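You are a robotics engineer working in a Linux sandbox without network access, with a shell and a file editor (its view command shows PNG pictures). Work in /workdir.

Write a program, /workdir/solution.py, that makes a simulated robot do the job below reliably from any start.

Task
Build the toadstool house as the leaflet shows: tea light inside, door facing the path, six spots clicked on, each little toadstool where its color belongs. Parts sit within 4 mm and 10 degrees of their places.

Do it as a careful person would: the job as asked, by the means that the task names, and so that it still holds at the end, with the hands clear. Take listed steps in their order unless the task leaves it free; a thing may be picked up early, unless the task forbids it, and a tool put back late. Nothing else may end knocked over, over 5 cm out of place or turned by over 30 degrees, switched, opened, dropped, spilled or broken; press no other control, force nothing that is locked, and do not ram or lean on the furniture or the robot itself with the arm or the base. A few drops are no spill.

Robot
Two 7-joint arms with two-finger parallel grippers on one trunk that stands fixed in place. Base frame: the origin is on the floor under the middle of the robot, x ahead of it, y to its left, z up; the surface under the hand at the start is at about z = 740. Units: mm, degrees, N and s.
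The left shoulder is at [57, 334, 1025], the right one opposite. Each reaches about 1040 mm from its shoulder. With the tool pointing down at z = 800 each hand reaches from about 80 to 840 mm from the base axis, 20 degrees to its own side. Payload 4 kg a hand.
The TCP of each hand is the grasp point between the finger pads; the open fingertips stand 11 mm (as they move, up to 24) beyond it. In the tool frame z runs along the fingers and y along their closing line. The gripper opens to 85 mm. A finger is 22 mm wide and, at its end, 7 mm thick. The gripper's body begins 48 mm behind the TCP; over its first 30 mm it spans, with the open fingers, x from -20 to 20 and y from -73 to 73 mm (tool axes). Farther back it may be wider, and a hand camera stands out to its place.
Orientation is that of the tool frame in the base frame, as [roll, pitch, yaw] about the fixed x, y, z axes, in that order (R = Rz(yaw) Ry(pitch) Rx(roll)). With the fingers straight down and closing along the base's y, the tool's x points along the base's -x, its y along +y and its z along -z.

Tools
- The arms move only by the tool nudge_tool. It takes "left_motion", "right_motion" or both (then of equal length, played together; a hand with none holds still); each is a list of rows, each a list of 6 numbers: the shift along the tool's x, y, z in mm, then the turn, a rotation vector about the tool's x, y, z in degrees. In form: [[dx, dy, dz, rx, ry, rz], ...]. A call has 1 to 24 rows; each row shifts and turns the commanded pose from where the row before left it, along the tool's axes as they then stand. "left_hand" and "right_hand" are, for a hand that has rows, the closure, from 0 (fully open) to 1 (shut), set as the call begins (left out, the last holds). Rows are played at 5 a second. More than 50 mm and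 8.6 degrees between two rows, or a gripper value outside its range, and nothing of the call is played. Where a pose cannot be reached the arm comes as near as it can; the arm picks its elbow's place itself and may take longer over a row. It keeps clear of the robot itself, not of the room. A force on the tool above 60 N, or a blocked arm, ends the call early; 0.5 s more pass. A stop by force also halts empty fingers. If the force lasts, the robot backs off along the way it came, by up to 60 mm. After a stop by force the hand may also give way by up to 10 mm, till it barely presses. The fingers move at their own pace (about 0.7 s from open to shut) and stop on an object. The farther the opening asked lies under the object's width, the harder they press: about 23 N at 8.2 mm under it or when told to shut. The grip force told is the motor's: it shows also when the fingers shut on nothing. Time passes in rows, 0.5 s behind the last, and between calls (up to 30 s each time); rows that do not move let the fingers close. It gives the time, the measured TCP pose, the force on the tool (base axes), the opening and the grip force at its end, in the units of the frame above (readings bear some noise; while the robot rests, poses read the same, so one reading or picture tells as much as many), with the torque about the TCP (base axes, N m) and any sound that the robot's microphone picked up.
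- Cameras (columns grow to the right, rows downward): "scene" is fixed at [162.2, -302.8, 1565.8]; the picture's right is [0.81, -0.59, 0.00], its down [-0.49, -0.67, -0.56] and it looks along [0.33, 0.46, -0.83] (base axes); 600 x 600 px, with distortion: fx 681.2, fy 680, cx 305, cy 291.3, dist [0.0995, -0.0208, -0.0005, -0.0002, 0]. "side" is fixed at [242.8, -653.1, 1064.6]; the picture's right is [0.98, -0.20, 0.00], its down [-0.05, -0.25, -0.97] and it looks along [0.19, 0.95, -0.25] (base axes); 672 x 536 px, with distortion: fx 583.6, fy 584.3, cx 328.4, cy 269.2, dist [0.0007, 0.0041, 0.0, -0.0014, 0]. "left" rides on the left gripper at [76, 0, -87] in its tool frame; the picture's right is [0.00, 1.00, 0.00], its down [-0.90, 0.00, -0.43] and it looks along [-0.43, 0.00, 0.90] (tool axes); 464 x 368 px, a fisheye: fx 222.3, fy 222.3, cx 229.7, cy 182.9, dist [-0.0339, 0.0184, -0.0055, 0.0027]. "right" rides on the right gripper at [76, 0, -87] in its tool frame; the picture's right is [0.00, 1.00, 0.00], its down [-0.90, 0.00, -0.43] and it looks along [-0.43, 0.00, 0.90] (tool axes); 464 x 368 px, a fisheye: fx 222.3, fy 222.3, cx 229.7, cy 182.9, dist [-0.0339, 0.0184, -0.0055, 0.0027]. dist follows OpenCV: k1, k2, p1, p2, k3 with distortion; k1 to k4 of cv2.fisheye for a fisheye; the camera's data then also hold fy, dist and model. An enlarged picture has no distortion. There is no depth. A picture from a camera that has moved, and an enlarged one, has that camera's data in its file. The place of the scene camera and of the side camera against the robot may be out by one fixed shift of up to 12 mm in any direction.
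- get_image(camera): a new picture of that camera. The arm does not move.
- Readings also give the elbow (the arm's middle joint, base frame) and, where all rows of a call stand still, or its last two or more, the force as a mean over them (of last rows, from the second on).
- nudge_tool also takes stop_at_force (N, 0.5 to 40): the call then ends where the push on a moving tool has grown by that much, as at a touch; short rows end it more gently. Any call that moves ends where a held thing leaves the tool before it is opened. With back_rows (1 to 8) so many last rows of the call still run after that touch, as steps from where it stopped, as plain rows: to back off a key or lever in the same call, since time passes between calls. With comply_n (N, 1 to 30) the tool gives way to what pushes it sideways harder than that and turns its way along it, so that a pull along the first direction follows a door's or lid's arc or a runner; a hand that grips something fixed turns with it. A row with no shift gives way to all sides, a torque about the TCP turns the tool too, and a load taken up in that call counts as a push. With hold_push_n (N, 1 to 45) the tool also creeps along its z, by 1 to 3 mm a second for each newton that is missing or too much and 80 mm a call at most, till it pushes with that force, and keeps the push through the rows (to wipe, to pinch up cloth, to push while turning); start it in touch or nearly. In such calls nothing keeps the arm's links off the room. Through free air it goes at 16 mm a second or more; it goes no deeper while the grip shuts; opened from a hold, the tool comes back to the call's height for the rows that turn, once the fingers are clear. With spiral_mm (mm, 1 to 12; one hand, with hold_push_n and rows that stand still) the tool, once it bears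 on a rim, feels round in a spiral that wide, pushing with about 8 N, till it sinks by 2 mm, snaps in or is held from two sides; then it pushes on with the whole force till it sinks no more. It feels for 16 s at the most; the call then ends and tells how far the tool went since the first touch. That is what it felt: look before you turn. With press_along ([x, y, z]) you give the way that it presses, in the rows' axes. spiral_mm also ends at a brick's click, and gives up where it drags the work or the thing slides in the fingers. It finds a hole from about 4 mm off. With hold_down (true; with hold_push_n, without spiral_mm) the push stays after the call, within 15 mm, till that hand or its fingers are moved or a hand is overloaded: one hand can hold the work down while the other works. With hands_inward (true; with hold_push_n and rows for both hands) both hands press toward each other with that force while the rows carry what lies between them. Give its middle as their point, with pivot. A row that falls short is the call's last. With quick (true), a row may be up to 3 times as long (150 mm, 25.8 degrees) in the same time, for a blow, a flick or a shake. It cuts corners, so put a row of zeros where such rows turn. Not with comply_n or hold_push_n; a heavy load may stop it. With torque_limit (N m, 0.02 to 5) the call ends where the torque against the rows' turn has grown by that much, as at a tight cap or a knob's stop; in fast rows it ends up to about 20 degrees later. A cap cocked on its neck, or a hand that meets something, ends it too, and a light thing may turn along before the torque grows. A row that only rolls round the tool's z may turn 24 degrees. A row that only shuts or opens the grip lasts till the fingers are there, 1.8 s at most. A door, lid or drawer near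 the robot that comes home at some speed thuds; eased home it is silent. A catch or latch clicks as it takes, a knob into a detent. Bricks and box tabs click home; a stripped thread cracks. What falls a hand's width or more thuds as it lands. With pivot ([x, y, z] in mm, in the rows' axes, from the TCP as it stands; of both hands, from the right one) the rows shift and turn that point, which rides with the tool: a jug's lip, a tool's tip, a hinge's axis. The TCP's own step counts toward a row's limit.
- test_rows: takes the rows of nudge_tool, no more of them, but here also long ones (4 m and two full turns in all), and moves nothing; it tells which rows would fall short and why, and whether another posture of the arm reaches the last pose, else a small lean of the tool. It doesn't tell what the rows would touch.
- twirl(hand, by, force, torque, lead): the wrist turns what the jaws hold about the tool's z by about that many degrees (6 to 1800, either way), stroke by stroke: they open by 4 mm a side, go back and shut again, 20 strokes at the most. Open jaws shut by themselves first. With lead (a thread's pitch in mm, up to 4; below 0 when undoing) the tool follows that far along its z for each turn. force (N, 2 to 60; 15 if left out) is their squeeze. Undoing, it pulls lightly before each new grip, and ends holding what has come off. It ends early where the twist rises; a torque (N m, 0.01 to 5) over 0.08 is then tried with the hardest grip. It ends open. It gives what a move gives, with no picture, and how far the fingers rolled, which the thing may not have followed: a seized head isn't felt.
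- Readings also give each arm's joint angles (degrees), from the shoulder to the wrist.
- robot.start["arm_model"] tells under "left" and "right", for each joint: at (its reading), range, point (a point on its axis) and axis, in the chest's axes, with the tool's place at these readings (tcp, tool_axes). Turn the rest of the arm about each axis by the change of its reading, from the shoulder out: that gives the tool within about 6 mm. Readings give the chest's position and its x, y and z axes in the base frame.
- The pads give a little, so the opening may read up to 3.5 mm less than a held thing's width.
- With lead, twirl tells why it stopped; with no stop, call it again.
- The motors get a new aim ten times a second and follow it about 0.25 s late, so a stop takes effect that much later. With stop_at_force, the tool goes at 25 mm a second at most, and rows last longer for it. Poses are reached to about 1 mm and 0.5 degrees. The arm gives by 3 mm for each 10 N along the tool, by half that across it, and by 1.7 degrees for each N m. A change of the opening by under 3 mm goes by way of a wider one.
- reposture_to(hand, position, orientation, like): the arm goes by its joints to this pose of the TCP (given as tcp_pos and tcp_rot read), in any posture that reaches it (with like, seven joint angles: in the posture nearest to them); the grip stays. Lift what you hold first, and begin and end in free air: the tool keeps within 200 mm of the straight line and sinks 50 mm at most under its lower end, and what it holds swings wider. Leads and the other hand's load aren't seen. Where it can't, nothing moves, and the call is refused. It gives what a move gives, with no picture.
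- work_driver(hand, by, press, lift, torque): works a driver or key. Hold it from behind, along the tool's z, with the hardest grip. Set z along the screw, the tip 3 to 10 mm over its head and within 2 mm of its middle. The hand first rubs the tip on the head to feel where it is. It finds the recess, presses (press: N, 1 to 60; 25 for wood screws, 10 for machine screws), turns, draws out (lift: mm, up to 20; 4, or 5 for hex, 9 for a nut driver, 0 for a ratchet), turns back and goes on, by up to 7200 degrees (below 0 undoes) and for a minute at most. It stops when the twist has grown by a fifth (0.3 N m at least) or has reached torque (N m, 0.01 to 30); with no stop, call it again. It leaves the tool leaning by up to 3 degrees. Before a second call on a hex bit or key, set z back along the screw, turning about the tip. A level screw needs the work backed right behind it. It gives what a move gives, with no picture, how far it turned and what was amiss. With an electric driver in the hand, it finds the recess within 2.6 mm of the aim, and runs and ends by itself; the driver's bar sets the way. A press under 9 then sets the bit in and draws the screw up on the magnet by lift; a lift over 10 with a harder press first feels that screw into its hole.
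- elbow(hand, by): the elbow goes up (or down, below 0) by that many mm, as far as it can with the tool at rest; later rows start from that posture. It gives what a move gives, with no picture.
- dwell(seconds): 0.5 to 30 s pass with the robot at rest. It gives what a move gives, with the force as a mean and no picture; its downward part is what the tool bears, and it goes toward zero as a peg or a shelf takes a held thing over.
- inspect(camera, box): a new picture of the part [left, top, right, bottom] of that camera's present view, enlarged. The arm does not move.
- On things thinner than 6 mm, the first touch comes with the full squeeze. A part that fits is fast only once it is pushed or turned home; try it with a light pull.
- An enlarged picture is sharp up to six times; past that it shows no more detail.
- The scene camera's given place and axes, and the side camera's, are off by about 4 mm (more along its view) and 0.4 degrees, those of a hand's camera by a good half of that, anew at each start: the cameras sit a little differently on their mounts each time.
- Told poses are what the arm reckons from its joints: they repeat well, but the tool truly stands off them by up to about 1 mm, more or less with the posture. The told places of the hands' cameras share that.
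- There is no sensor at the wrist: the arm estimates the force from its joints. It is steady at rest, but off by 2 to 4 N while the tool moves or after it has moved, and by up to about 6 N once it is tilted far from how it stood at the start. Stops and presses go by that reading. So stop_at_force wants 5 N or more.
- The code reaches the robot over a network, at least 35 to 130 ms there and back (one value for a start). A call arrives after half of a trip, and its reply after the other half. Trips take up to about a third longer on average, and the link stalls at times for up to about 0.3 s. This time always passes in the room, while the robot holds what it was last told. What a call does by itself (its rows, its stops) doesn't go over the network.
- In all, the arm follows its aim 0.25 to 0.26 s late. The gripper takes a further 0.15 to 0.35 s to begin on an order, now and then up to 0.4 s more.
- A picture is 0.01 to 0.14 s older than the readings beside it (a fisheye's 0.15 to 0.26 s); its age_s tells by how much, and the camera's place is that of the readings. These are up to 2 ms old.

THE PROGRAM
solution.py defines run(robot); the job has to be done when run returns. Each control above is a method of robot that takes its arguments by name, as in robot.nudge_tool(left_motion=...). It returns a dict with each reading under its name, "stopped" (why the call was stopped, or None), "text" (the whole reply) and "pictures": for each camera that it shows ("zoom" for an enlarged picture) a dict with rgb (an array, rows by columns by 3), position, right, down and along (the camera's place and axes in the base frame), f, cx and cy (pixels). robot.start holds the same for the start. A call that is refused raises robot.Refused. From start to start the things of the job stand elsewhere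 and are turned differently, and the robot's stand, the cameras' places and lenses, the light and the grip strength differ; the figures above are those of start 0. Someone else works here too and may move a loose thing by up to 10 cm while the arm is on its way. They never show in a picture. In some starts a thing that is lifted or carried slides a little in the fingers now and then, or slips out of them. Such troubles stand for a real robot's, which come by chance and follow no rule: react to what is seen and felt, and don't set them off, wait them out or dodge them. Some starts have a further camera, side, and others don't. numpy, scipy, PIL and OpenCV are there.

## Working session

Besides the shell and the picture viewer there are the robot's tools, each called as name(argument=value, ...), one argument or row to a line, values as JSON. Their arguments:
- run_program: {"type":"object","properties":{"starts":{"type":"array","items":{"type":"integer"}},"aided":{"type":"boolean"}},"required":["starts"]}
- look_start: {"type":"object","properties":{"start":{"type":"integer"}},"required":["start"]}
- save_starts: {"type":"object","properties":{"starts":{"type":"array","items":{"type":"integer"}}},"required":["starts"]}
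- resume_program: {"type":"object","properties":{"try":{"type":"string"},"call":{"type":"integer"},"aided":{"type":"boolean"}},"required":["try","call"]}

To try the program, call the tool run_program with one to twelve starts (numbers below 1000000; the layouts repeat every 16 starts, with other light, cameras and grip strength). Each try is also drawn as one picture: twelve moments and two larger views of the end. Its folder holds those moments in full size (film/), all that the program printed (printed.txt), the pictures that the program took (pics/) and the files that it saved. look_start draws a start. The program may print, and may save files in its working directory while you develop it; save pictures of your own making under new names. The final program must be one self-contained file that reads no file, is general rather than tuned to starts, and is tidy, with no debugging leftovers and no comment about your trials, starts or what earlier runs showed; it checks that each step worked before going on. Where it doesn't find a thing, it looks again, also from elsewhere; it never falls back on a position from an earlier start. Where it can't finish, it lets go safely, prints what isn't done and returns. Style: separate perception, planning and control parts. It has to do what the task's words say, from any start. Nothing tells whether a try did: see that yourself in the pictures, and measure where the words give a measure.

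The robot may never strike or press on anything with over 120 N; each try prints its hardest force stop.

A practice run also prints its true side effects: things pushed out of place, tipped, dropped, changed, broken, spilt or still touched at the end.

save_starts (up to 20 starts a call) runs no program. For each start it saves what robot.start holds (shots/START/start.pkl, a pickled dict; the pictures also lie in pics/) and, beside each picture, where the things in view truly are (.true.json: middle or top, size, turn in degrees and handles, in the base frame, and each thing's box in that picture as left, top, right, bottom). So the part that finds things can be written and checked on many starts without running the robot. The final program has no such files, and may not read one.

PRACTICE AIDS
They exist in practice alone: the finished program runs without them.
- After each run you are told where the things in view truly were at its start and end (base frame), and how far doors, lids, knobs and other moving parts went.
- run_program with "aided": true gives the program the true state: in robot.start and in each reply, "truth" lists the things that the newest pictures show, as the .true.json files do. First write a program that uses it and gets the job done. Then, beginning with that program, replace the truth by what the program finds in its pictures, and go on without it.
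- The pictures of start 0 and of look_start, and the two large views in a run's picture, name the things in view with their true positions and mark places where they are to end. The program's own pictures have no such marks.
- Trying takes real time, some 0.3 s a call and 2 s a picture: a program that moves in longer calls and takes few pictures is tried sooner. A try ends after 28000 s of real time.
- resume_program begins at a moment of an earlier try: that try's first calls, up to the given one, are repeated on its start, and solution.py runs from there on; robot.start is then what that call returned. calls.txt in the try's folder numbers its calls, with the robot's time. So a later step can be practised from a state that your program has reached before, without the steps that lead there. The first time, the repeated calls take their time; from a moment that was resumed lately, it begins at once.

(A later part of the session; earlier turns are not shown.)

run_program(
  starts=[16,21,22,23,26,31],
  aided=true,
)

```text
start 16: the program ran to its end; ended at 2523 s after 1259 calls; force stops 0; side effects: house orange on the floor; picture: runs/014_start16/film.png
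truly, at the start (base frame, mm): garden base middle [480.0, 150.0, 751.0], turned -90.0 degrees; battery tea light middle [461.0, 310.0, 758.0], turned -100.0 degrees; house wall middle [354.0, 361.0, 771.0], turned -166.0 degrees; door panel middle [441.0, -52.0, 776.0], turned -86.0 degrees; window panel middle [651.0, -41.0, 757.0], turned -60.0 degrees; window panel middle [303.0, 41.0, 757.0], turned 139.0 degrees; toadstool roof middle [606.0, 385.0, 768.0], turned 9.0 degrees; chimney middle [358.0, -165.0, 761.0], turned 1.0 degrees; little toadstool middle [353.0, -66.0, 763.0], turned 25.0 degrees; little toadstool middle [656.0, 100.0, 760.0], turned 149.0 degrees; little toadstool middle [621.0, 7.0, 758.0], turned 101.0 degrees; picket fence middle [513.0, -73.0, 772.0], turned -86.0 degrees; picket fence middle [519.0, -161.0, 772.0], turned -86.0 degrees; roof spot middle [293.0, -63.0, 746.0], turned 32.0 degrees; roof spot middle [316.0, 147.0, 746.0], turned -88.0 degrees; roof spot middle [287.0, -106.0, 746.0], turned -59.0 degrees
truly, at the end (base frame, mm): garden base middle [480.0, 150.0, 751.0], turned -90.0 degrees; battery tea light middle [510.0, 149.0, 770.0], turned -97.0 degrees; house wall middle [510.0, 150.0, 783.0], turned -91.0 degrees; door panel middle [479.0, 150.0, 787.0], turned -91.0 degrees; window panel middle [494.0, 123.0, 797.0], turned -31.0 degrees; window panel middle [495.0, 176.0, 797.0], turned -151.0 degrees; toadstool roof middle [510.0, 149.0, 836.0], turned 30.0 degrees; chimney middle [511.0, 149.0, 870.0], turned 32.0 degrees; little toadstool middle [52.0, 187.0, 57.0], turned -66.0 degrees; little toadstool middle [522.0, 58.0, 772.0], turned 31.0 degrees; little toadstool middle [466.0, 63.0, 770.0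], turned 128.0 degrees; picket fence middle [411.0, 100.0, 774.0], turned 90.0 degrees; picket fence middle [410.0, 200.0, 774.0], turned -90.0 degrees; roof spot middle [478.0, 130.0, 851.0], turned 32.0 degrees; roof spot middle [542.0, 131.0, 851.0], turned -81.0 degrees; roof spot middle [510.0, 112.0, 851.0], turned -75.0 degrees
Setback: the tea light was dropped on purpose.
Setback: the tea light slipped out of the fingers.
Setback: the wall was dropped on purpose.
Setback: the window was dropped on purpose.
Setback: the spot was dropped on purpose.
Setback: the spot was dropped on purpose.
Setback: the purple toadstool was dropped on purpose.
Setback: the yellow toadstool was dropped on purpose.
Setback: the orange toadstool slipped out of the fingers.
Setback: no orange toadstool is in sight.
Setback: no orange toadstool is in sight.
Setback: the fence was dropped on purpose.
Setback: no orange toadstool is in sight.
Setback: no orange toadstool is in sight.
Not done: orange toadstool
time 3568 calls 1259

start 21: the program ran to its end; ended at 1541 s after 846 calls; force stops 0; side effects: none; picture: runs/014_start21/film.png
truly, at the start (base frame, mm): garden base middle [589.0, 109.0, 751.0], turned 81.0 degrees; battery tea light middle [372.0, 74.0, 758.0], turned 147.0 degrees; house wall middle [331.0, 284.0, 771.0], turned -117.0 degrees; door panel middle [465.0, -71.0, 776.0], turned -90.0 degrees; window panel middle [393.0, -166.0, 752.0], turned 87.0 degrees; window panel middle [290.0, -40.0, 757.0], turned -38.0 degrees; toadstool roof middle [553.0, 342.0, 768.0], turned -65.0 degrees; chimney middle [380.0, -282.0, 761.0], turned 159.0 degrees; little toadstool middle [582.0, -96.0, 773.0], turned 0.0 degrees; little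 toadstool middle [412.0, 179.0, 760.0], turned 42.0 degrees; little toadstool middle [426.0, -21.0, 758.0], turned -8.0 degrees; picket fence middle [535.0, -96.0, 772.0], turned -90.0 degrees; picket fence middle [535.0, -184.0, 772.0], turned -90.0 degrees; roof spot middle [341.0, -121.0, 746.0], turned -94.0 degrees; roof spot middle [647.0, -269.0, 746.0], turned 25.0 degrees; roof spot middle [396.0, -272.0, 746.0], turned -77.0 degrees
truly, at the end (base frame, mm): garden base middle [589.0, 109.0, 751.0], turned 81.0 degrees; battery tea light middle [560.0, 114.0, 770.0], turned 136.0 degrees; house wall middle [560.0, 114.0, 783.0], turned 80.0 degrees; door panel middle [590.0, 108.0, 787.0], turned 80.0 degrees; window panel middle [580.0, 137.0, 797.0], turned 140.0 degrees; window panel middle [571.0, 85.0, 797.0], turned 20.0 degrees; toadstool roof middle [561.0, 114.0, 836.0], turned -100.0 degrees; chimney middle [561.0, 114.0, 870.0], turned -136.0 degrees; little toadstool middle [544.0, 23.0, 775.0], turned -84.0 degrees; little toadstool middle [563.0, 206.0, 772.0], turned 45.0 degrees; little toadstool middle [618.0, 193.0, 770.0], turned 57.0 degrees; picket fence middle [667.0, 146.0, 774.0], turned 80.0 degrees; picket fence middle [651.0, 48.0, 774.0], turned -99.0 degrees; roof spot middle [554.0, 78.0, 851.0], turned -120.0 degrees; roof spot middle [567.0, 151.0, 851.0], turned 89.0 degrees; roof spot middle [532.0, 138.0, 851.0], turned -70.0 degrees
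Setback: the tea light was dropped on purpose.
Setback: the window was dropped on purpose.
Setback: the roof slipped out of the fingers.
Setback: the yellow toadstool was dropped on purpose.
Setback: the fence was dropped on purpose.
The house is built.
time 2234 calls 846

start 22: the program ran to its end; ended at 1854 s after 1226 calls; force stops 0; side effects: none; picture: runs/014_start22/film.png
truly, at the start (base frame, mm): garden base middle [659.0, 193.0, 751.0], turned -94.0 degrees; battery tea light middle [593.0, 516.0, 758.0], turned -18.0 degrees; house wall middle [506.0, 437.0, 771.0], turned -113.0 degrees; door panel middle [615.0, 29.0, 776.0], turned -90.0 degrees; window panel middle [437.0, -104.0, 746.0], turned -179.0 degrees; window panel middle [535.0, -128.0, 757.0], turned -24.0 degrees; toadstool roof middle [743.0, 426.0, 768.0], turned 128.0 degrees; chimney middle [481.0, 2.0, 761.0], turned -176.0 degrees; little toadstool middle [628.0, -148.0, 763.0], turned 27.0 degrees; little toadstool middle [837.0, 169.0, 760.0], turned -55.0 degrees; little toadstool middle [472.0, 73.0, 758.0], turned -70.0 degrees; picket fence middle [685.0, 4.0, 772.0], turned -90.0 degrees; picket fence middle [685.0, -84.0, 772.0], turned -90.0 degrees; roof spot middle [539.0, -85.0, 746.0], turned -147.0 degrees; roof spot middle [443.0, -61.0, 746.0], turned 15.0 degrees; roof spot middle [494.0, -162.0, 746.0], turned 68.0 degrees
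truly, at the end (base frame, mm): garden base middle [659.0, 193.0, 751.0], turned -94.0 degrees; battery tea light middle [689.0, 191.0, 770.0], turned -111.0 degrees; house wall middle [689.0, 191.0, 783.0], turned -94.0 degrees; door panel middle [659.0, 194.0, 787.0], turned -94.0 degrees; window panel middle [676.0, 219.0, 797.0], turned -154.0 degrees; window panel middle [672.0, 166.0, 797.0], turned -34.0 degrees; toadstool roof middle [690.0, 190.0, 836.0], turned 146.0 degrees; chimney middle [690.0, 190.0, 870.0], turned -165.0 degrees; little toadstool middle [628.0, -148.0, 763.0], turned 27.0 degrees; little toadstool middle [837.0, 169.0, 760.0], turned -55.0 degrees; little toadstool middle [603.0, 128.0, 768.0], turned -101.0 degrees; picket fence middle [685.0, 4.0, 772.0], turned -90.0 degrees; picket fence middle [685.0, -84.0, 772.0], turned -90.0 degrees; roof spot middle [720.0, 170.0, 851.0], turned -121.0 degrees; roof spot middle [687.0, 154.0, 851.0], turned 7.0 degrees; roof spot middle [693.0, 227.0, 851.0], turned 48.0 degrees
Setback: the purple toadstool was dropped on purpose.
Setback: the right arm fell short.
Setback: the right arm fell short.
Setback: the right arm fell short.
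Setback: the right arm fell short.
Setback: the right arm fell short.
Setback: the right arm fell short.
Setback: the right arm fell short.
Setback: the right arm fell short.
Setback: the right arm fell short.
Setback: the right arm fell short.
Setback: the right arm fell short.
Setback: the right arm fell short.
Setback: the right arm fell short.
Setback: the right arm fell short.
Setback: the right arm fell short.
Setback: the right arm fell short.
Setback: the right arm fell short.
Setback: the right arm fell short.
Setback: the right arm fell short.
Setback: the right arm fell short.
Setback: the right arm fell short.
Setback: the right arm fell short.
Setback: the right arm fell short.
Setback: the right arm fell short.
Setback: the right arm fell short.
Setback: the right arm fell short.
Setback: the right arm fell short.
Setback: the right arm fell short.
Setback: the right arm fell short.
Setback: the right arm fell short.
Setback: the right arm fell short.
Setback: the right arm fell short.
Setback: the right arm fell short.
Setback: the right arm fell short.
Setback: the right arm fell short.
Setback: the right arm fell short.
Setback: the right arm fell short.
Setback: the right arm fell short.
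Setback: the right arm fell short.
Setback: the right arm fell short.
Setback: the right arm fell short.
Setback: the right arm fell short.
Setback: the right arm fell short.
Setback: the right arm fell short.
Setback: the right arm fell short.
Setback: the right arm fell short.
Setback: the right arm fell short.
Setback: the right arm fell short.
Setback: the right arm fell short.
Setback: the right arm fell short.
Setback: the right arm fell short.
Setback: the right arm fell short.
Setback: the right arm fell short.
Setback: the right arm fell short.
Setback: the right arm fell short.
Setback: the right arm fell short.
Setback: the right arm fell short.
Setback: the right arm fell short.
Setback: the right arm fell short.
Not done: purple toadstool, yellow toadstool, orange toadstool, fence, fence
time 2526 calls 1226

start 23: the program ran to its end; ended at 32 s after 33 calls; force stops 0; side effects: none; picture: runs/014_start23/film.png
truly, at the start (base frame, mm): garden base middle [393.0, 254.0, 751.0], turned 88.0 degrees; battery tea light middle [659.0, 351.0, 758.0], turned -133.0 degrees; house wall middle [350.0, 471.0, 771.0], turned 57.0 degrees; door panel middle [465.0, 79.0, 776.0], turned -90.0 degrees; window panel middle [561.0, 148.0, 757.0], turned 110.0 degrees; window panel middle [377.0, 51.0, 757.0], turned 88.0 degrees; toadstool roof middle [607.0, 516.0, 768.0], turned -21.0 degrees; chimney middle [584.0, 201.0, 761.0], turned 63.0 degrees; little toadstool middle [311.0, -115.0, 763.0], turned 52.0 degrees; little toadstool middle [498.0, -100.0, 760.0], turned 48.0 degrees; little toadstool middle [391.0, -56.0, 758.0], turned -35.0 degrees; picket fence middle [535.0, 54.0, 772.0], turned -90.0 degrees; picket fence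 middle [535.0, -34.0, 772.0], turned -90.0 degrees; roof spot middle [339.0, 89.0, 746.0], turned -96.0 degrees; roof spot middle [286.0, -64.0, 746.0], turned -34.0 degrees; roof spot middle [427.0, -108.0, 746.0], turned 131.0 degrees
truly, at the end (base frame, mm): garden base middle [393.0, 254.0, 751.0], turned 88.0 degrees; battery tea light middle [659.0, 351.0, 758.0], turned -133.0 degrees; house wall middle [350.0, 471.0, 771.0], turned 57.0 degrees; door panel middle [465.0, 79.0, 776.0], turned -90.0 degrees; window panel middle [561.0, 148.0, 757.0], turned 110.0 degrees; window panel middle [377.0, 51.0, 757.0], turned 88.0 degrees; toadstool roof middle [607.0, 516.0, 768.0], turned -21.0 degrees; chimney middle [584.0, 201.0, 761.0], turned 63.0 degrees; little toadstool middle [311.0, -115.0, 763.0], turned 52.0 degrees; little toadstool middle [498.0, -100.0, 760.0], turned 48.0 degrees; little toadstool middle [391.0, -56.0, 758.0], turned -35.0 degrees; picket fence middle [535.0, 54.0, 772.0], turned -90.0 degrees; picket fence middle [535.0, -34.0, 772.0], turned -90.0 degrees; roof spot middle [339.0, 89.0, 746.0], turned -96.0 degrees; roof spot middle [286.0, -64.0, 746.0], turned -34.0 degrees; roof spot middle [427.0, -108.0, 746.0], turned 131.0 degrees
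Setback: the left arm fell short.
Setback: the left arm fell short.
Setback: the left arm fell short.
Setback: the left arm fell short.
Setback: the left arm fell short.
Setback: the left arm fell short.
Setback: the left arm fell short.
Setback: the left arm fell short.
Setback: the left arm fell short.
Setback: the left arm fell short.
Setback: the left arm fell short.
Setback: the left arm fell short.
Setback: the left arm fell short.
Setback: the left arm fell short.
Setback: the left arm fell short.
Not done: tea light, wall, window, window, door, roof, spot, spot, spot, spot, spot, spot, chimney, purple toadstool, yellow toadstool, orange toadstool, fence, fence
time 32 calls 33

start 26: the program ran to its end; ended at 1491 s after 767 calls; force stops 0; side effects: none; picture: runs/014_start26/film.png
truly, at the start (base frame, mm): garden base middle [496.0, 104.0, 751.0], turned -90.0 degrees; battery tea light middle [426.0, 334.0, 758.0], turned 123.0 degrees; house wall middle [523.0, 322.0, 771.0], turned -8.0 degrees; door panel middle [479.0, -74.0, 776.0], turned -81.0 degrees; window panel middle [646.0, 91.0, 757.0], turned 166.0 degrees; window panel middle [690.0, -218.0, 746.0], turned 98.0 degrees; toadstool roof middle [679.0, 335.0, 768.0], turned -132.0 degrees; chimney middle [733.0, 15.0, 761.0], turned 52.0 degrees; little toadstool middle [399.0, -166.0, 763.0], turned -170.0 degrees; little toadstool middle [656.0, -75.0, 758.0], turned -16.0 degrees; little toadstool middle [342.0, 5.0, 758.0], turned -152.0 degrees; picket fence middle [553.0, -88.0, 772.0], turned -81.0 degrees; picket fence middle [567.0, -175.0, 772.0], turned -81.0 degrees; roof spot middle [526.0, -265.0, 746.0], turned -67.0 degrees; roof spot middle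 [344.0, 184.0, 746.0], turned -179.0 degrees; roof spot middle [386.0, -115.0, 746.0], turned -149.0 degrees
truly, at the end (base frame, mm): garden base middle [497.0, 104.0, 751.0], turned -90.0 degrees; battery tea light middle [527.0, 103.0, 770.0], turned 107.0 degrees; house wall middle [527.0, 104.0, 783.0], turned -90.0 degrees; door panel middle [497.0, 104.0, 787.0], turned -90.0 degrees; window panel middle [512.0, 77.0, 797.0], turned -30.0 degrees; window panel middle [513.0, 130.0, 797.0], turned -149.0 degrees; toadstool roof middle [528.0, 103.0, 836.0], turned -150.0 degrees; chimney middle [528.0, 103.0, 870.0], turned 48.0 degrees; little toadstool middle [526.0, 196.0, 775.0], turned 0.0 degrees; little toadstool middle [539.0, 12.0, 772.0], turned -95.0 degrees; little toadstool middle [483.0, 15.0, 770.0], turned 148.0 degrees; picket fence middle [426.0, 154.0, 774.0], turned -90.0 degrees; picket fence middle [427.0, 55.0, 774.0], turned -90.0 degrees; roof spot middle [560.0, 122.0, 851.0], turned -113.0 degrees; roof spot middle [528.0, 66.0, 851.0], turned 137.0 degrees; roof spot middle [496.0, 122.0, 851.0], turned -57.0 degrees
Setback: the window was dropped on purpose.
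Setback: the spot was dropped on purpose.
Setback: the orange toadstool was dropped on purpose.
Setback: the orange toadstool slipped out of the fingers.
Setback: the left arm stopped in row 1 (left hand): the held thing left the tool; the commanded pose is now the measured one.
Setback: the fence was dropped on purpose.
The house is built.
time 2097 calls 767

start 31: the program ran to its end; ended at 2255 s after 1094 calls; force stops 0; side effects: none; picture: runs/014_start31/film.png
truly, at the start (base frame, mm): garden base middle [640.0, 159.0, 751.0], turned -177.0 degrees; battery tea light middle [425.0, 247.0, 758.0], turned 79.0 degrees; house wall middle [436.0, 326.0, 771.0], turned 0.0 degrees; door panel middle [590.0, 2.0, 776.0], turned -89.0 degrees; window panel middle [783.0, 13.0, 757.0], turned 2.0 degrees; window panel middle [470.0, -156.0, 757.0], turned 10.0 degrees; toadstool roof middle [660.0, 371.0, 768.0], turned -22.0 degrees; chimney middle [703.0, -108.0, 771.0], turned -68.0 degrees; little toadstool middle [669.0, -201.0, 763.0], turned -97.0 degrees; little toadstool middle [379.0, 27.0, 760.0], turned -154.0 degrees; little toadstool middle [703.0, 9.0, 768.0], turned 22.0 degrees; picket fence middle [661.0, -21.0, 772.0], turned -89.0 degrees; picket fence middle [663.0, -109.0, 772.0], turned -89.0 degrees; roof spot middle [465.0, 155.0, 746.0], turned 134.0 degrees; roof spot middle [395.0, -188.0, 746.0], turned -12.0 degrees; roof spot middle [661.0, -251.0, 746.0], turned 120.0 degrees
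truly, at the end (base frame, mm): garden base middle [640.0, 159.0, 751.0], turned -177.0 degrees; battery tea light middle [642.0, 129.0, 770.0], turned 7.0 degrees; house wall middle [641.0, 129.0, 783.0], turned -177.0 degrees; door panel middle [639.0, 159.0, 787.0], turned -177.0 degrees; window panel middle [667.0, 145.0, 797.0], turned 122.0 degrees; window panel middle [614.0, 142.0, 797.0], turned -117.0 degrees; toadstool roof middle [641.0, 129.0, 836.0], turned 2.0 degrees; chimney middle [641.0, 129.0, 870.0], turned 24.0 degrees; little toadstool middle [733.0, 134.0, 775.0], turned 58.0 degrees; little toadstool middle [551.0, 112.0, 772.0], turned -152.0 degrees; little toadstool middle [551.0, 168.0, 770.0], turned 55.0 degrees; picket fence middle [687.0, 231.0, 774.0], turned -177.0 degrees; picket fence middle [587.0, 226.0, 774.0], turned -177.0 degrees; roof spot middle [604.0, 128.0, 851.0], turned 137.0 degrees; roof spot middle [660.0, 98.0, 851.0], turned -9.0 degrees; roof spot middle [678.0, 130.0, 851.0], turned 136.0 degrees
Setback: the garden base is not in sight.
Setback: the window was dropped on purpose.
Setback: the spot was dropped on purpose.
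Setback: the spot was dropped on purpose.
Setback: the orange toadstool was dropped on purpose.
Setback: the fence was dropped on purpose.
The house is built.
time 3223 calls 1094
```

```bash
cd /workdir; ls; ls runs | tail -20; cat runs/014_start23/log.txt | head -60; cat runs/014_start23/calls.txt | head -50
```

```text
build.py
exp
mont.py
pics
runs
shots
solution.py
src
src_bak_013
src_bak_1400
start0
012_start4
012_start5
012_start6
012_start7
012_start8
012_start9
013_start1
013_start11
013_start13
013_start14
013_start2
013_start3
013_start8
013_start9
014_start16
014_start21
014_start22
014_start23
014_start26
014_start31
   4 c3    l 24 {} [ 388.1  407.7 1070.3] w 85.1 F [-2.1 -0.7 -0.1] left hand out of reach, approached as far as the arm can: row 10 (row 10: joint 6, 7 at its end (1 is at the shoulder); short by 6.0 mm and 5.0 degrees) chain [0. 0. 0.] [ 0. -0.  0.]
   5 c4    l 4 {} [ 387.7  406.4 1070.5] w 85.1 F [-1.4  0.4 -0.5] left hand out of reach, approached as far as the arm can: row 1 (row 1: joint 6, 7 at its end (1 is at the shoulder); short by 7.0 mm and 7.0 degrees) chain [8.4 8.6 2.2] [ 0.   0.  12.1]
   6 c5    l 17 {} [ 386.4  406.3 1069.4] w 85.1 F [-0.2 -0.2 -0.8] left hand out of reach, approached as far as the arm can: row 1 (row 1: joint 6, 7 at its end (1 is at the shoulder); short by 9.0 mm and 7.0 degrees) chain [  36.7 -128.7   21.7] [ -0.2  -0.1 137.5]
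   6 c5 SETBACK the left arm fell short
   7 c6    l 21 {} [ 385.9  405.5 1068.3] w 85.1 F [-0.6  0.   0.5] left hand out of reach, approached as far as the arm can: row 3 (row 3: joint 6, 7 at its end (1 is at the shoulder); short by 5.0 mm and 4.0 degrees) chain [-92.  -73.2  40. ] [  0.2   0.2 -97.6]
   8 c7    l 17 {} [ 384.4  405.  1068.4] w 85.1 F [-0.1  0.6  0.3] left hand out of reach, approached as far as the arm can: row 1 (row 1: joint 6, 7 at its end (1 is at the shoulder); short by 9.0 mm and 7.0 degrees) chain [26.8 -1.3 58.9] [ 0.   0.  27.3]
   8 c7 SETBACK the left arm fell short
   9 c8    l 21 {} [ 384.1  405.5 1067.5] w 85.1 F [-0.9  0.  -1. ] left hand out of reach, approached as far as the arm can: row 3 (row 3: joint 6, 7 at its end (1 is at the shoulder); short by 5.0 mm and 4.0 degrees) chain [  15.5 -140.7   76.4] [ -0.9   0.1 151.7]
  10 c9    l 17 {} [ 383.7  404.9 1066.5] w 85.1 F [-2.1  0.1 -0.4] left hand out of reach, approached as far as the arm can: row 1 (row 1: joint 6, 7 at its end (1 is at the shoulder); short by 9.0 mm and 7.0 degrees) chain [-93.8 -53.5  91.9] [  0.7   0.1 -84.4]
  10 c9 SETBACK the left arm fell short
  11 c10    l 21 {} [ 383.1  403.8 1066.7] w 85.1 F [-0.7  1.   1. ] left hand out of reach, approached as far as the arm can: row 3 (row 3: joint 6, 7 at its end (1 is at the shoulder); short by 5.0 mm and 4.0 degrees) chain [ 39.6 -13.7 109.4] [-0.   0.1 39.5]
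  11 c11    l 17 {} [ 382.3  404.1 1065.5] w 85.1 F [1.3 0.5 0.9] left hand out of reach, approached as far as the arm can: row 1 (row 1: joint 6, 7 at its end (1 is at the shoulder); short by 9.0 mm and 7.0 degrees) chain [  -3.4 -147.9  124.8] [ -1.1  -0.  162.9]
  11 c11 SETBACK the left arm fell short
  12 c12    l 21 {} [ 381.4  403.1 1065. ] w 85.1 F [-0.7  1.  -0.5] left hand out of reach, approached as far as the arm can: row 3 (row 3: joint 6, 7 at its end (1 is at the shoulder); short by 5.0 mm and 4.0 degrees) chain [-92.8 -39.8 138.9] [  1.2   0.2 -74.2]
  14 c13    l 17 {} [ 380.8  402.4 1064.1] w 85.1 F [-0.5 -0.7 -0.3] left hand out of reach, approached as far as the arm can: row 1 (row 1: joint 6, 7 at its end (1 is at the shoulder); short by 9.0 mm and 7.0 degrees) chain [ 46.7 -26.6 154.8] [ 0.3  0.2 48.7]
  14 c13 SETBACK the left arm fell short
  15 c14    l 21 {} [ 380.1  402.7 1063.4] w 85.1 F [-0.1  1.1 -0.3] left hand out of reach, approached as far as the arm can: row 3 (row 3: joint 6, 7 at its end (1 is at the shoulder); short by 5.0 mm and 4.0 degrees) chain [ -19.6 -151.4  169. ] [ -1.9   0.4 171.1]
  15 c15    l 17 {} [ 379.4  401.9 1063.4] w 85.1 F [ 0.  1. -1.] left hand out of reach, approached as far as the arm can: row 1 (row 1: joint 6, 7 at its end (1 is at the shoulder); short by 9.0 mm and 7.0 degrees) chain [-90.4 -29.8 180.4] [  1.6  -0.1 -66.5]
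  15 c15 SETBACK the left arm fell short
  16 c16    l 21 {} [ 378.6  402.3 1062.3] w 85.1 F [-1.1  1.7 -0.9] left hand out of reach, approached as far as the arm can: row 3 (row 3: joint 6, 7 at its end (1 is at the shoulder); short by 5.0 mm and 3.0 degrees) chain [ 49.8 -36.7 194.8] [ 0.2  0.2 55.5]
  17 c17    l 17 {} [ 378.   401.6 1061.4] w 85.1 F [ 0.1  1.  -0.4] left hand out of reach, approached as far as the arm can: row 1 (row 1: joint 6, 7 at its end (1 is at the shoulder); short by 9.0 mm and 7.0 degrees) chain [ -32.1 -152.3  206.7] [ -2.1   0.4 176.8]
  17 c17 SETBACK the left arm fell short
  18 c18    l 20 {} [ 377.5  400.5 1061.4] w 85.1 F [-0.2  1.1 -0.3] left hand out of reach, approached as far as the arm can: row 3 (row 3: joint 6, 7 at its end (1 is at the shoulder); short by 6.0 mm and 5.0 degrees) chain [-88.1 -23.4 216.3] [  1.6  -0.1 -61.7]
  19 c19    l 16 {} [ 376.5  401.  1060.2] w 85.1 F [-0.8  1.  -0.8] left hand out of reach, approached as far as the arm can: row 1 (row 1: joint 6, 7 at its end (1 is at the shoulder); short by 10.0 mm and 8.0 degrees) chain [ 51.2 -44.2 228.7] [ 0.4 -0.3 59.2]
  19 c19 SETBACK the left arm fell short
  20 c20    l 20 {} [ 376.   400.1 1060.6] w 85.1 F [-1.1  1.  -0.4] left hand out of reach, approached as far as the arm can: row 3 (row 3: joint 6, 7 at its end (1 is at the shoulder); short by 6.0 mm and 5.0 degrees) chain [ -40.  -153.3  240.4] [   1.8    0.4 -179.9]
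  21 c21    l 16 {} [ 375.4  399.4 1059.4] w 85.1 F [-2.4  1.8 -0.3] left hand out of reach, approached as far as the arm can: row 1 (row 1: joint 6, 7 at its end (1 is at the shoulder); short by 9.0 mm and 8.0 degrees) chain [-86.5 -19.7 249.4] [  1.6  -0.6 -59.5]
  21 c21 SETBACK the left arm fell short
  22 c22    l 20 {} [ 373.8  399.5 1058.8] w 85.1 F [-0.8  0.6 -0.7] left hand out of reach, approached as far as the arm can: row 3 (row 3: joint 6, 7 at its end (1 is at the shoulder); short by 6.0 mm and 4.0 degrees) chain [ 51.2 -48.8 259.6] [ 0.3 -0.8 60.5]
  22 c23    l 16 {} [ 373.5  398.5 1057.9] w 85.1 F [-0.6  0.9 -1. ] left hand out of reach, approached as far as the arm can: row 1 (row 1: joint 6, 7 at its end (1 is at the shoulder); short by 9.0 mm and 8.0 degrees) chain [ -44.8 -154.4  268.7] [   1.9    0.4 -179.6]
  22 c23 SETBACK the left arm fell short
  23 c24    l 20 {} [ 372.8  398.1 1057.2] w 85.1 F [-1.1  1.4  0.4] left hand out of reach, approached as far as the arm can: row 3 (row 3: joint 6, 7 at its end (1 is at the shoulder); short by 6.0 mm and 4.0 degrees) chain [-88.2 -18.7 275.5] [  1.6  -0.6 -60.2]
  25 c25    l 16 {} [ 372.2  398.  1057. ] w 85.1 F [-1.1  3.1  1.3] left hand out of reach, approached as far as the arm can: row 1 (row 1: joint 6, 7 at its end (1 is at the shoulder); short by 10.0 mm and 8.0 degrees) chain [ 50.7 -49.2 284. ] [ 0.3 -0.8 58.7]
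  25 c25 SETBACK the left arm fell short
  26 c26    l 20 {} [ 371.1  397.6 1056.5] w 85.1 F [-0.6  1.6 -0.1] left hand out of reach, approached as far as the arm can: row 3 (row 3: joint 6, 7 at its end (1 is at the shoulder); short by 6.0 mm and 4.0 degrees) chain [ -45.  -156.5  291.7] [ -1.8  -0.4 177.6]
  26 c27    l 16 {} [ 370.4  397.3 1055.5] w 85.1 F [-1.9  1.2  0.8] left hand out of reach, approached as far as the arm can: row 1 (row 1: joint 6, 7 at its end (1 is at the shoulder); short by 10.0 mm and 8.0 degrees) chain [-92.5 -21.8 296.9] [  2.1  -1.1 -63.9]
  26 c27 SETBACK the left arm fell short
  27 c28    l 20 {} [ 369.6  396.5 1055.6] w 85.1 F [-1.1  0.4  1. ] left hand out of reach, approached as far as the arm can: row 3 (row 3: joint 6, 7 at its end (1 is at the shoulder); short by 6.0 mm and 4.0 degrees) chain [ 47.6 -46.4 303.9] [ 0.9 -1.4 54. ]
  28 c29    l 16 {} [ 368.4  396.  1054.4] w 85.1 F [-1.   0.1  1.2] left hand out of reach, approached as far as the arm can: row 1 (row 1: joint 6, 7 at its end (1 is at the shoulder); short by 10.0 mm and 7.0 degrees) chain [ -41.8 -159.9  311.1] [ -1.5  -0.4 172. ]
  28 c29 SETBACK the left arm fell short
  29 c30    l 20 {} [ 368.4  396.5 1053.3] w 85.1 F [-1.2  1.   1.3] left hand out of reach, approached as far as the arm can: row 3 (row 3: joint 6, 7 at its end (1 is at the shoulder); short by 6.0 mm and 4.0 degrees) chain [-99.2 -27.7 314.2] [  2.1  -1.2 -70.6]
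  31 c31    l 16 {} [ 366.5  395.5 1053.4] w 85.1 F [-1.3  1.3  0.3] left hand out of reach, approached as far as the arm can: row 1 (row 1: joint 6, 7 at its end (1 is at the shoulder); short by 10.0 mm and 7.0 degrees) chain [ 41.7 -38.2 318.6] [ 1.  -1.4 46.4]
  31 c31 SETBACK the left arm fell short
  32 c32    l 20 {} [ 366.8  395.3 1052.3] w 85.1 F [-1.   1.2  0.9] left hand out of reach, approached as far as the arm can: row 3 (row 3: joint 6, 7 at its end (1 is at the shoulder); short by 5.0 mm and 4.0 degrees) chain [ -33.3 -160.6  323.8] [ -1.4  -0.5 163.3]
  32 c33    l 16 {} [ 365.6  394.3 1052. ] w 85.1 F [-0.5  1.7 -0.7] left hand out of reach, approached as far as the arm can: row 1 (row 1: joint 6, 7 at its end (1 is at the shoulder); short by 10.0 mm and 7.0 degrees) chain [-109.7  -39.   325.7] [  2.7  -1.1 -80.2]
  32 c33 SETBACK the left arm fell short
1 0.1 s get_image
2 0.2 s get_image
3 2.8 s nudge_tool
4 3.6 s nudge_tool
5 4.3 s nudge_tool
6 5.6 s nudge_tool
7 6.3 s nudge_tool
8 7.6 s nudge_tool
9 8.3 s nudge_tool
10 9.5 s nudge_tool
11 10.3 s nudge_tool
12 11.5 s nudge_tool
13 12.3 s nudge_tool
14 13.5 s nudge_tool
15 14.3 s nudge_tool
16 15.5 s nudge_tool
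17 16.2 s nudge_tool
18 17.6 s nudge_tool
19 18.4 s nudge_tool
20 19.6 s nudge_tool
21 20.4 s nudge_tool
22 21.6 s nudge_tool
23 22.4 s nudge_tool
24 23.6 s nudge_tool
25 24.3 s nudge_tool
26 25.6 s nudge_tool
27 26.3 s nudge_tool
28 27.5 s nudge_tool
29 28.3 s nudge_tool
30 29.5 s nudge_tool
31 30.2 s nudge_tool
32 31.4 s nudge_tool
33 32.2 s nudge_tool
```

```bash
cd /workdir; wc -l src/*; cat src/f_control.py
```

```text
   197 src/a_geometry.py
   225 src/b_kit.py
   259 src/c_edges.py
   414 src/d_search.py
   376 src/e_plan.py
   187 src/f_control.py
   204 src/g_scout.py
   295 src/h_job.py
   132 src/z_dev.py
  2289 total


# =============================================================================
# Control: moving the arms, gripping, pressing and taking pictures
# =============================================================================

STROKE = 85.7                   # the opening that a closure of 0 stands for
PAD_GIVE = 2                    # how far a held part sinks into the two pads
TOUCH = 8.0                     # the force that counts as a touch


class Setback(Exception):
    """Something went otherwise than planned, so the robot has to take stock."""


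class Lost(Setback):
    """A part has gone astray near a known place."""

    def __init__(self, kind, place, how):
        super().__init__(f"the {kind.name} {how}")
        self.kind, self.place = kind, place


@dataclass
class Load:
    """A part in the fingers."""
    thing: Thing
    grasp: Grasp
    in_hand: np.ndarray         # its pose in the hand as last seen
    expected: np.ndarray        # and as taken, or as seen after it last slid
    slid: bool = False


def rows_through(poses):
    steps = [inverse(a) @ b for a, b in zip(poses, poses[1:])]
    return [[*map(float, step[:3, 3]), *map(float, turn_vector(step))] for step in steps]


def paced(poses, mm, degrees):
    """Poses along the same way, at most so far apart; a repeated pose becomes a short halt."""
    poses = np.array(poses)
    spans = np.max([gap_between(a, b) for a, b in zip(poses, poses[1:])] / np.array([mm, degrees]), axis=1)
    times = np.r_[0, np.cumsum(np.where(spans < 1e-4, 0.8, spans))]
    ticks = np.linspace(0, times[-1], int(np.ceil(times[-1])) + 1)
    rotations = Slerp(times, Rotation.from_matrix(poses[:, :3, :3]))(ticks).as_matrix()
    places = np.stack([np.interp(ticks, times, poses[:, k, 3]) for k in range(3)], 1)
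    return [pose(rotation, place) for rotation, place in zip(rotations, places)]


class Arm:
    def __init__(self, robot, side, readings):
        self.robot, self.side, self.readings = robot, side, readings
        self.shoulder = np.array([57.0, 334.0 if side == "left" else -334.0, 1025.0])
        self.home = pose(DOWN, (330, 1.6 * self.shoulder[1], 1050))
        self.fisheye = robot.get_image(camera=side)["pictures"][side]
        axes = Rotation.from_matrix(np.transpose([self.fisheye[axis] for axis in ("right", "down", "along")]))
        self.lens = Lens(inverse(self.hand) @ pose(axes.as_matrix(), self.fisheye["position"]))
        self.aim = self.hand    # the commanded pose, which each move reaches with a small chance error
        self.fixes = 1          # how many readings have gone into the aim
        self.parked = False
        self.load = None
        self.sounds = ""
        self.refused = []       # poses that the arm could not take, or in which it got no hold

    @property
    def hand(self):
        rotation = Rotation.from_euler("xyz", self.readings[self.side + "_tcp_rot"], degrees=True)
        return pose(rotation.as_matrix(), self.readings[self.side + "_tcp_pos"])

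    @property
    def width(self):
        return self.readings[self.side + "_width"]

    def outline(self, opening=None):
        """Points that cover the hand and its load, in the hand's frame."""
        widths = sorted(map(round, (self.width, opening or self.width)))
        points = hand_points(*widths)[0]
        if self.load:
            skin = self.load.thing.kind.shape.skin
            points = np.vstack([points, apply(self.load.in_hand, skin[::len(skin) // 3000 + 1])])
        return points

    def command(self, tool, **arguments):
        try:
            return getattr(self.robot, tool)(**arguments)
        except self.robot.Refused as refusal:
            raise Setback(f"{tool} was refused: {refusal}") from refusal

    def play(self, poses, opening=None, **options):
        """Takes the hand through poses; returns why it stopped before their end, if it did."""
        if opening is not None:
            options[self.side + "_hand"] = float(np.clip(1 - opening / STROKE, 0, 1))
        for first in range(0, len(poses), 24):
            way = [self.aim, *poses[first:first + 24]]
            reply = self.command("nudge_tool", **{self.side + "_motion": rows_through(way)}, **options)
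            self.readings.update(reply)
            self.sounds += str(reply.get("heard", ""))
            self.aim = way[-1]
            if reply["stopped"]:
                self.aim, self.fixes = self.hand, 1
                break
        if self.load and self.width < max(1.2, self.load.grasp.width - 12):
            kind, self.load = self.load.thing.kind, None
            raise Lost(kind, self.hand[:2, 3], "slipped out of the fingers")
        return reply["stopped"]

    def follow(self, poses, opening=None, pace=40.0):
        """Moves through free air."""
        for way in (poses, poses[-1:]):
            stopped = self.play(paced([self.aim, *way, way[-1]], pace, 8)[1:], opening)
            if stopped:
                raise Setback(f"the {self.side} arm {stopped}")
            error = inverse(self.aim) @ self.hand
            if max(gap_between(self.aim, self.hand)) < 3:
                self.fixes = min(self.fixes + 1, 4)
                self.aim = self.aim @ small_motion(np.r_[error[:3, 3], turn_vector(error)] / self.fixes)
                return
            self.aim, self.fixes = self.hand, 1
        self.refused.append(poses[-1])
        raise Setback(f"the {self.side} arm fell short")

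    def feel_to(self, goal, force=TOUCH, pace=5.0):
        """Moves slowly; returns whether a touch stopped it."""
        return bool(self.play([*paced([self.aim, goal], pace, 4)[1:], goal], stop_at_force=force))

    def set_fingers(self, opening):
        self.play([self.aim] * 4, opening)

    def withdraw(self, retreat=None):
        """Takes the open fingers off a part, along their faces and then up."""
        clear = shifted(self.aim, upward_retreat(self.aim) if retreat is None else retreat)
        self.follow([clear, shifted(clear, Z * (HOVER - RETREAT))], pace=12)

    def reaches(self, poses):
        """Whether the arm can go through these poses, one after the other."""
        way = [self.aim]
        for goal in poses:
            way += straight_path(self.shoulder, way[-1], goal, 250, 45)[1:]
        reply = self.command("test_rows", **{self.side + "_motion": rows_through(way)[:24]})
        return "fall short" not in reply["text"]

    def look(self, point, radius):
        """An enlarged picture of what lies within the radius of a point."""
        hand, camera = self.hand, self.fisheye
        local = apply(inverse(hand @ self.lens.mount), point)
        angle = np.radians(angle_between(local, Z))
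        spread = angle * np.polyval([*camera["dist"][::-1], 1], angle ** 2)
        centre = camera["f"] * spread * unit(local[:2]) + (camera["cx"], camera["cy"])
        half = max(34, camera["f"] * np.arctan(radius / np.linalg.norm(local)))
        size = np.array(camera["rgb"].shape[1::-1])
        centre = np.clip(centre, 20, size - 20)
        box = np.round([*np.maximum(centre - half, 0), *np.minimum(centre + half, size)]).astype(int)
        picture = self.command("inspect", camera=self.side, box=box.tolist())["pictures"]["zoom"]
        return View(picture, self.lens, hand, [(hand_shape(max(0, round(self.width) - PAD_GIVE)), hand)])


class Mover:
    """Takes one hand at a time over the table, clear of all that is known to stand there."""

    def __init__(self, robot, world):
        readings = dict(robot.start)
        self.arms = [Arm(robot, side, readings) for side in ("left", "right")]
        self.world = world

    def travel(self, arm, goal, opening=None):
        self.make_way(arm)
        arm.parked = False
        way = Obstacles(self.world).path(arm.shoulder, arm.aim, goal, arm.outline(opening))
        arm.follow(way, opening, 20 if arm.load else 40)

    def forget_refusals(self):
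        for arm in self.arms:
            arm.refused.clear()

    def make_way(self, arm):
        for other in self.arms:
            if other is not arm:
                self.park(other)

    def park(self, arm):
        if not arm.parked:
            arm.follow(Obstacles(self.world).path(arm.shoulder, arm.aim, arm.home, arm.outline()))
            arm.parked = True

    def cleared(self, arm, goal):
        """The pose, raised as far as the hand and its load need to be free."""
        return shifted(goal, Z * max(0, Obstacles(self.world).lift_needed(goal, arm.outline(), 12, 8)))
```

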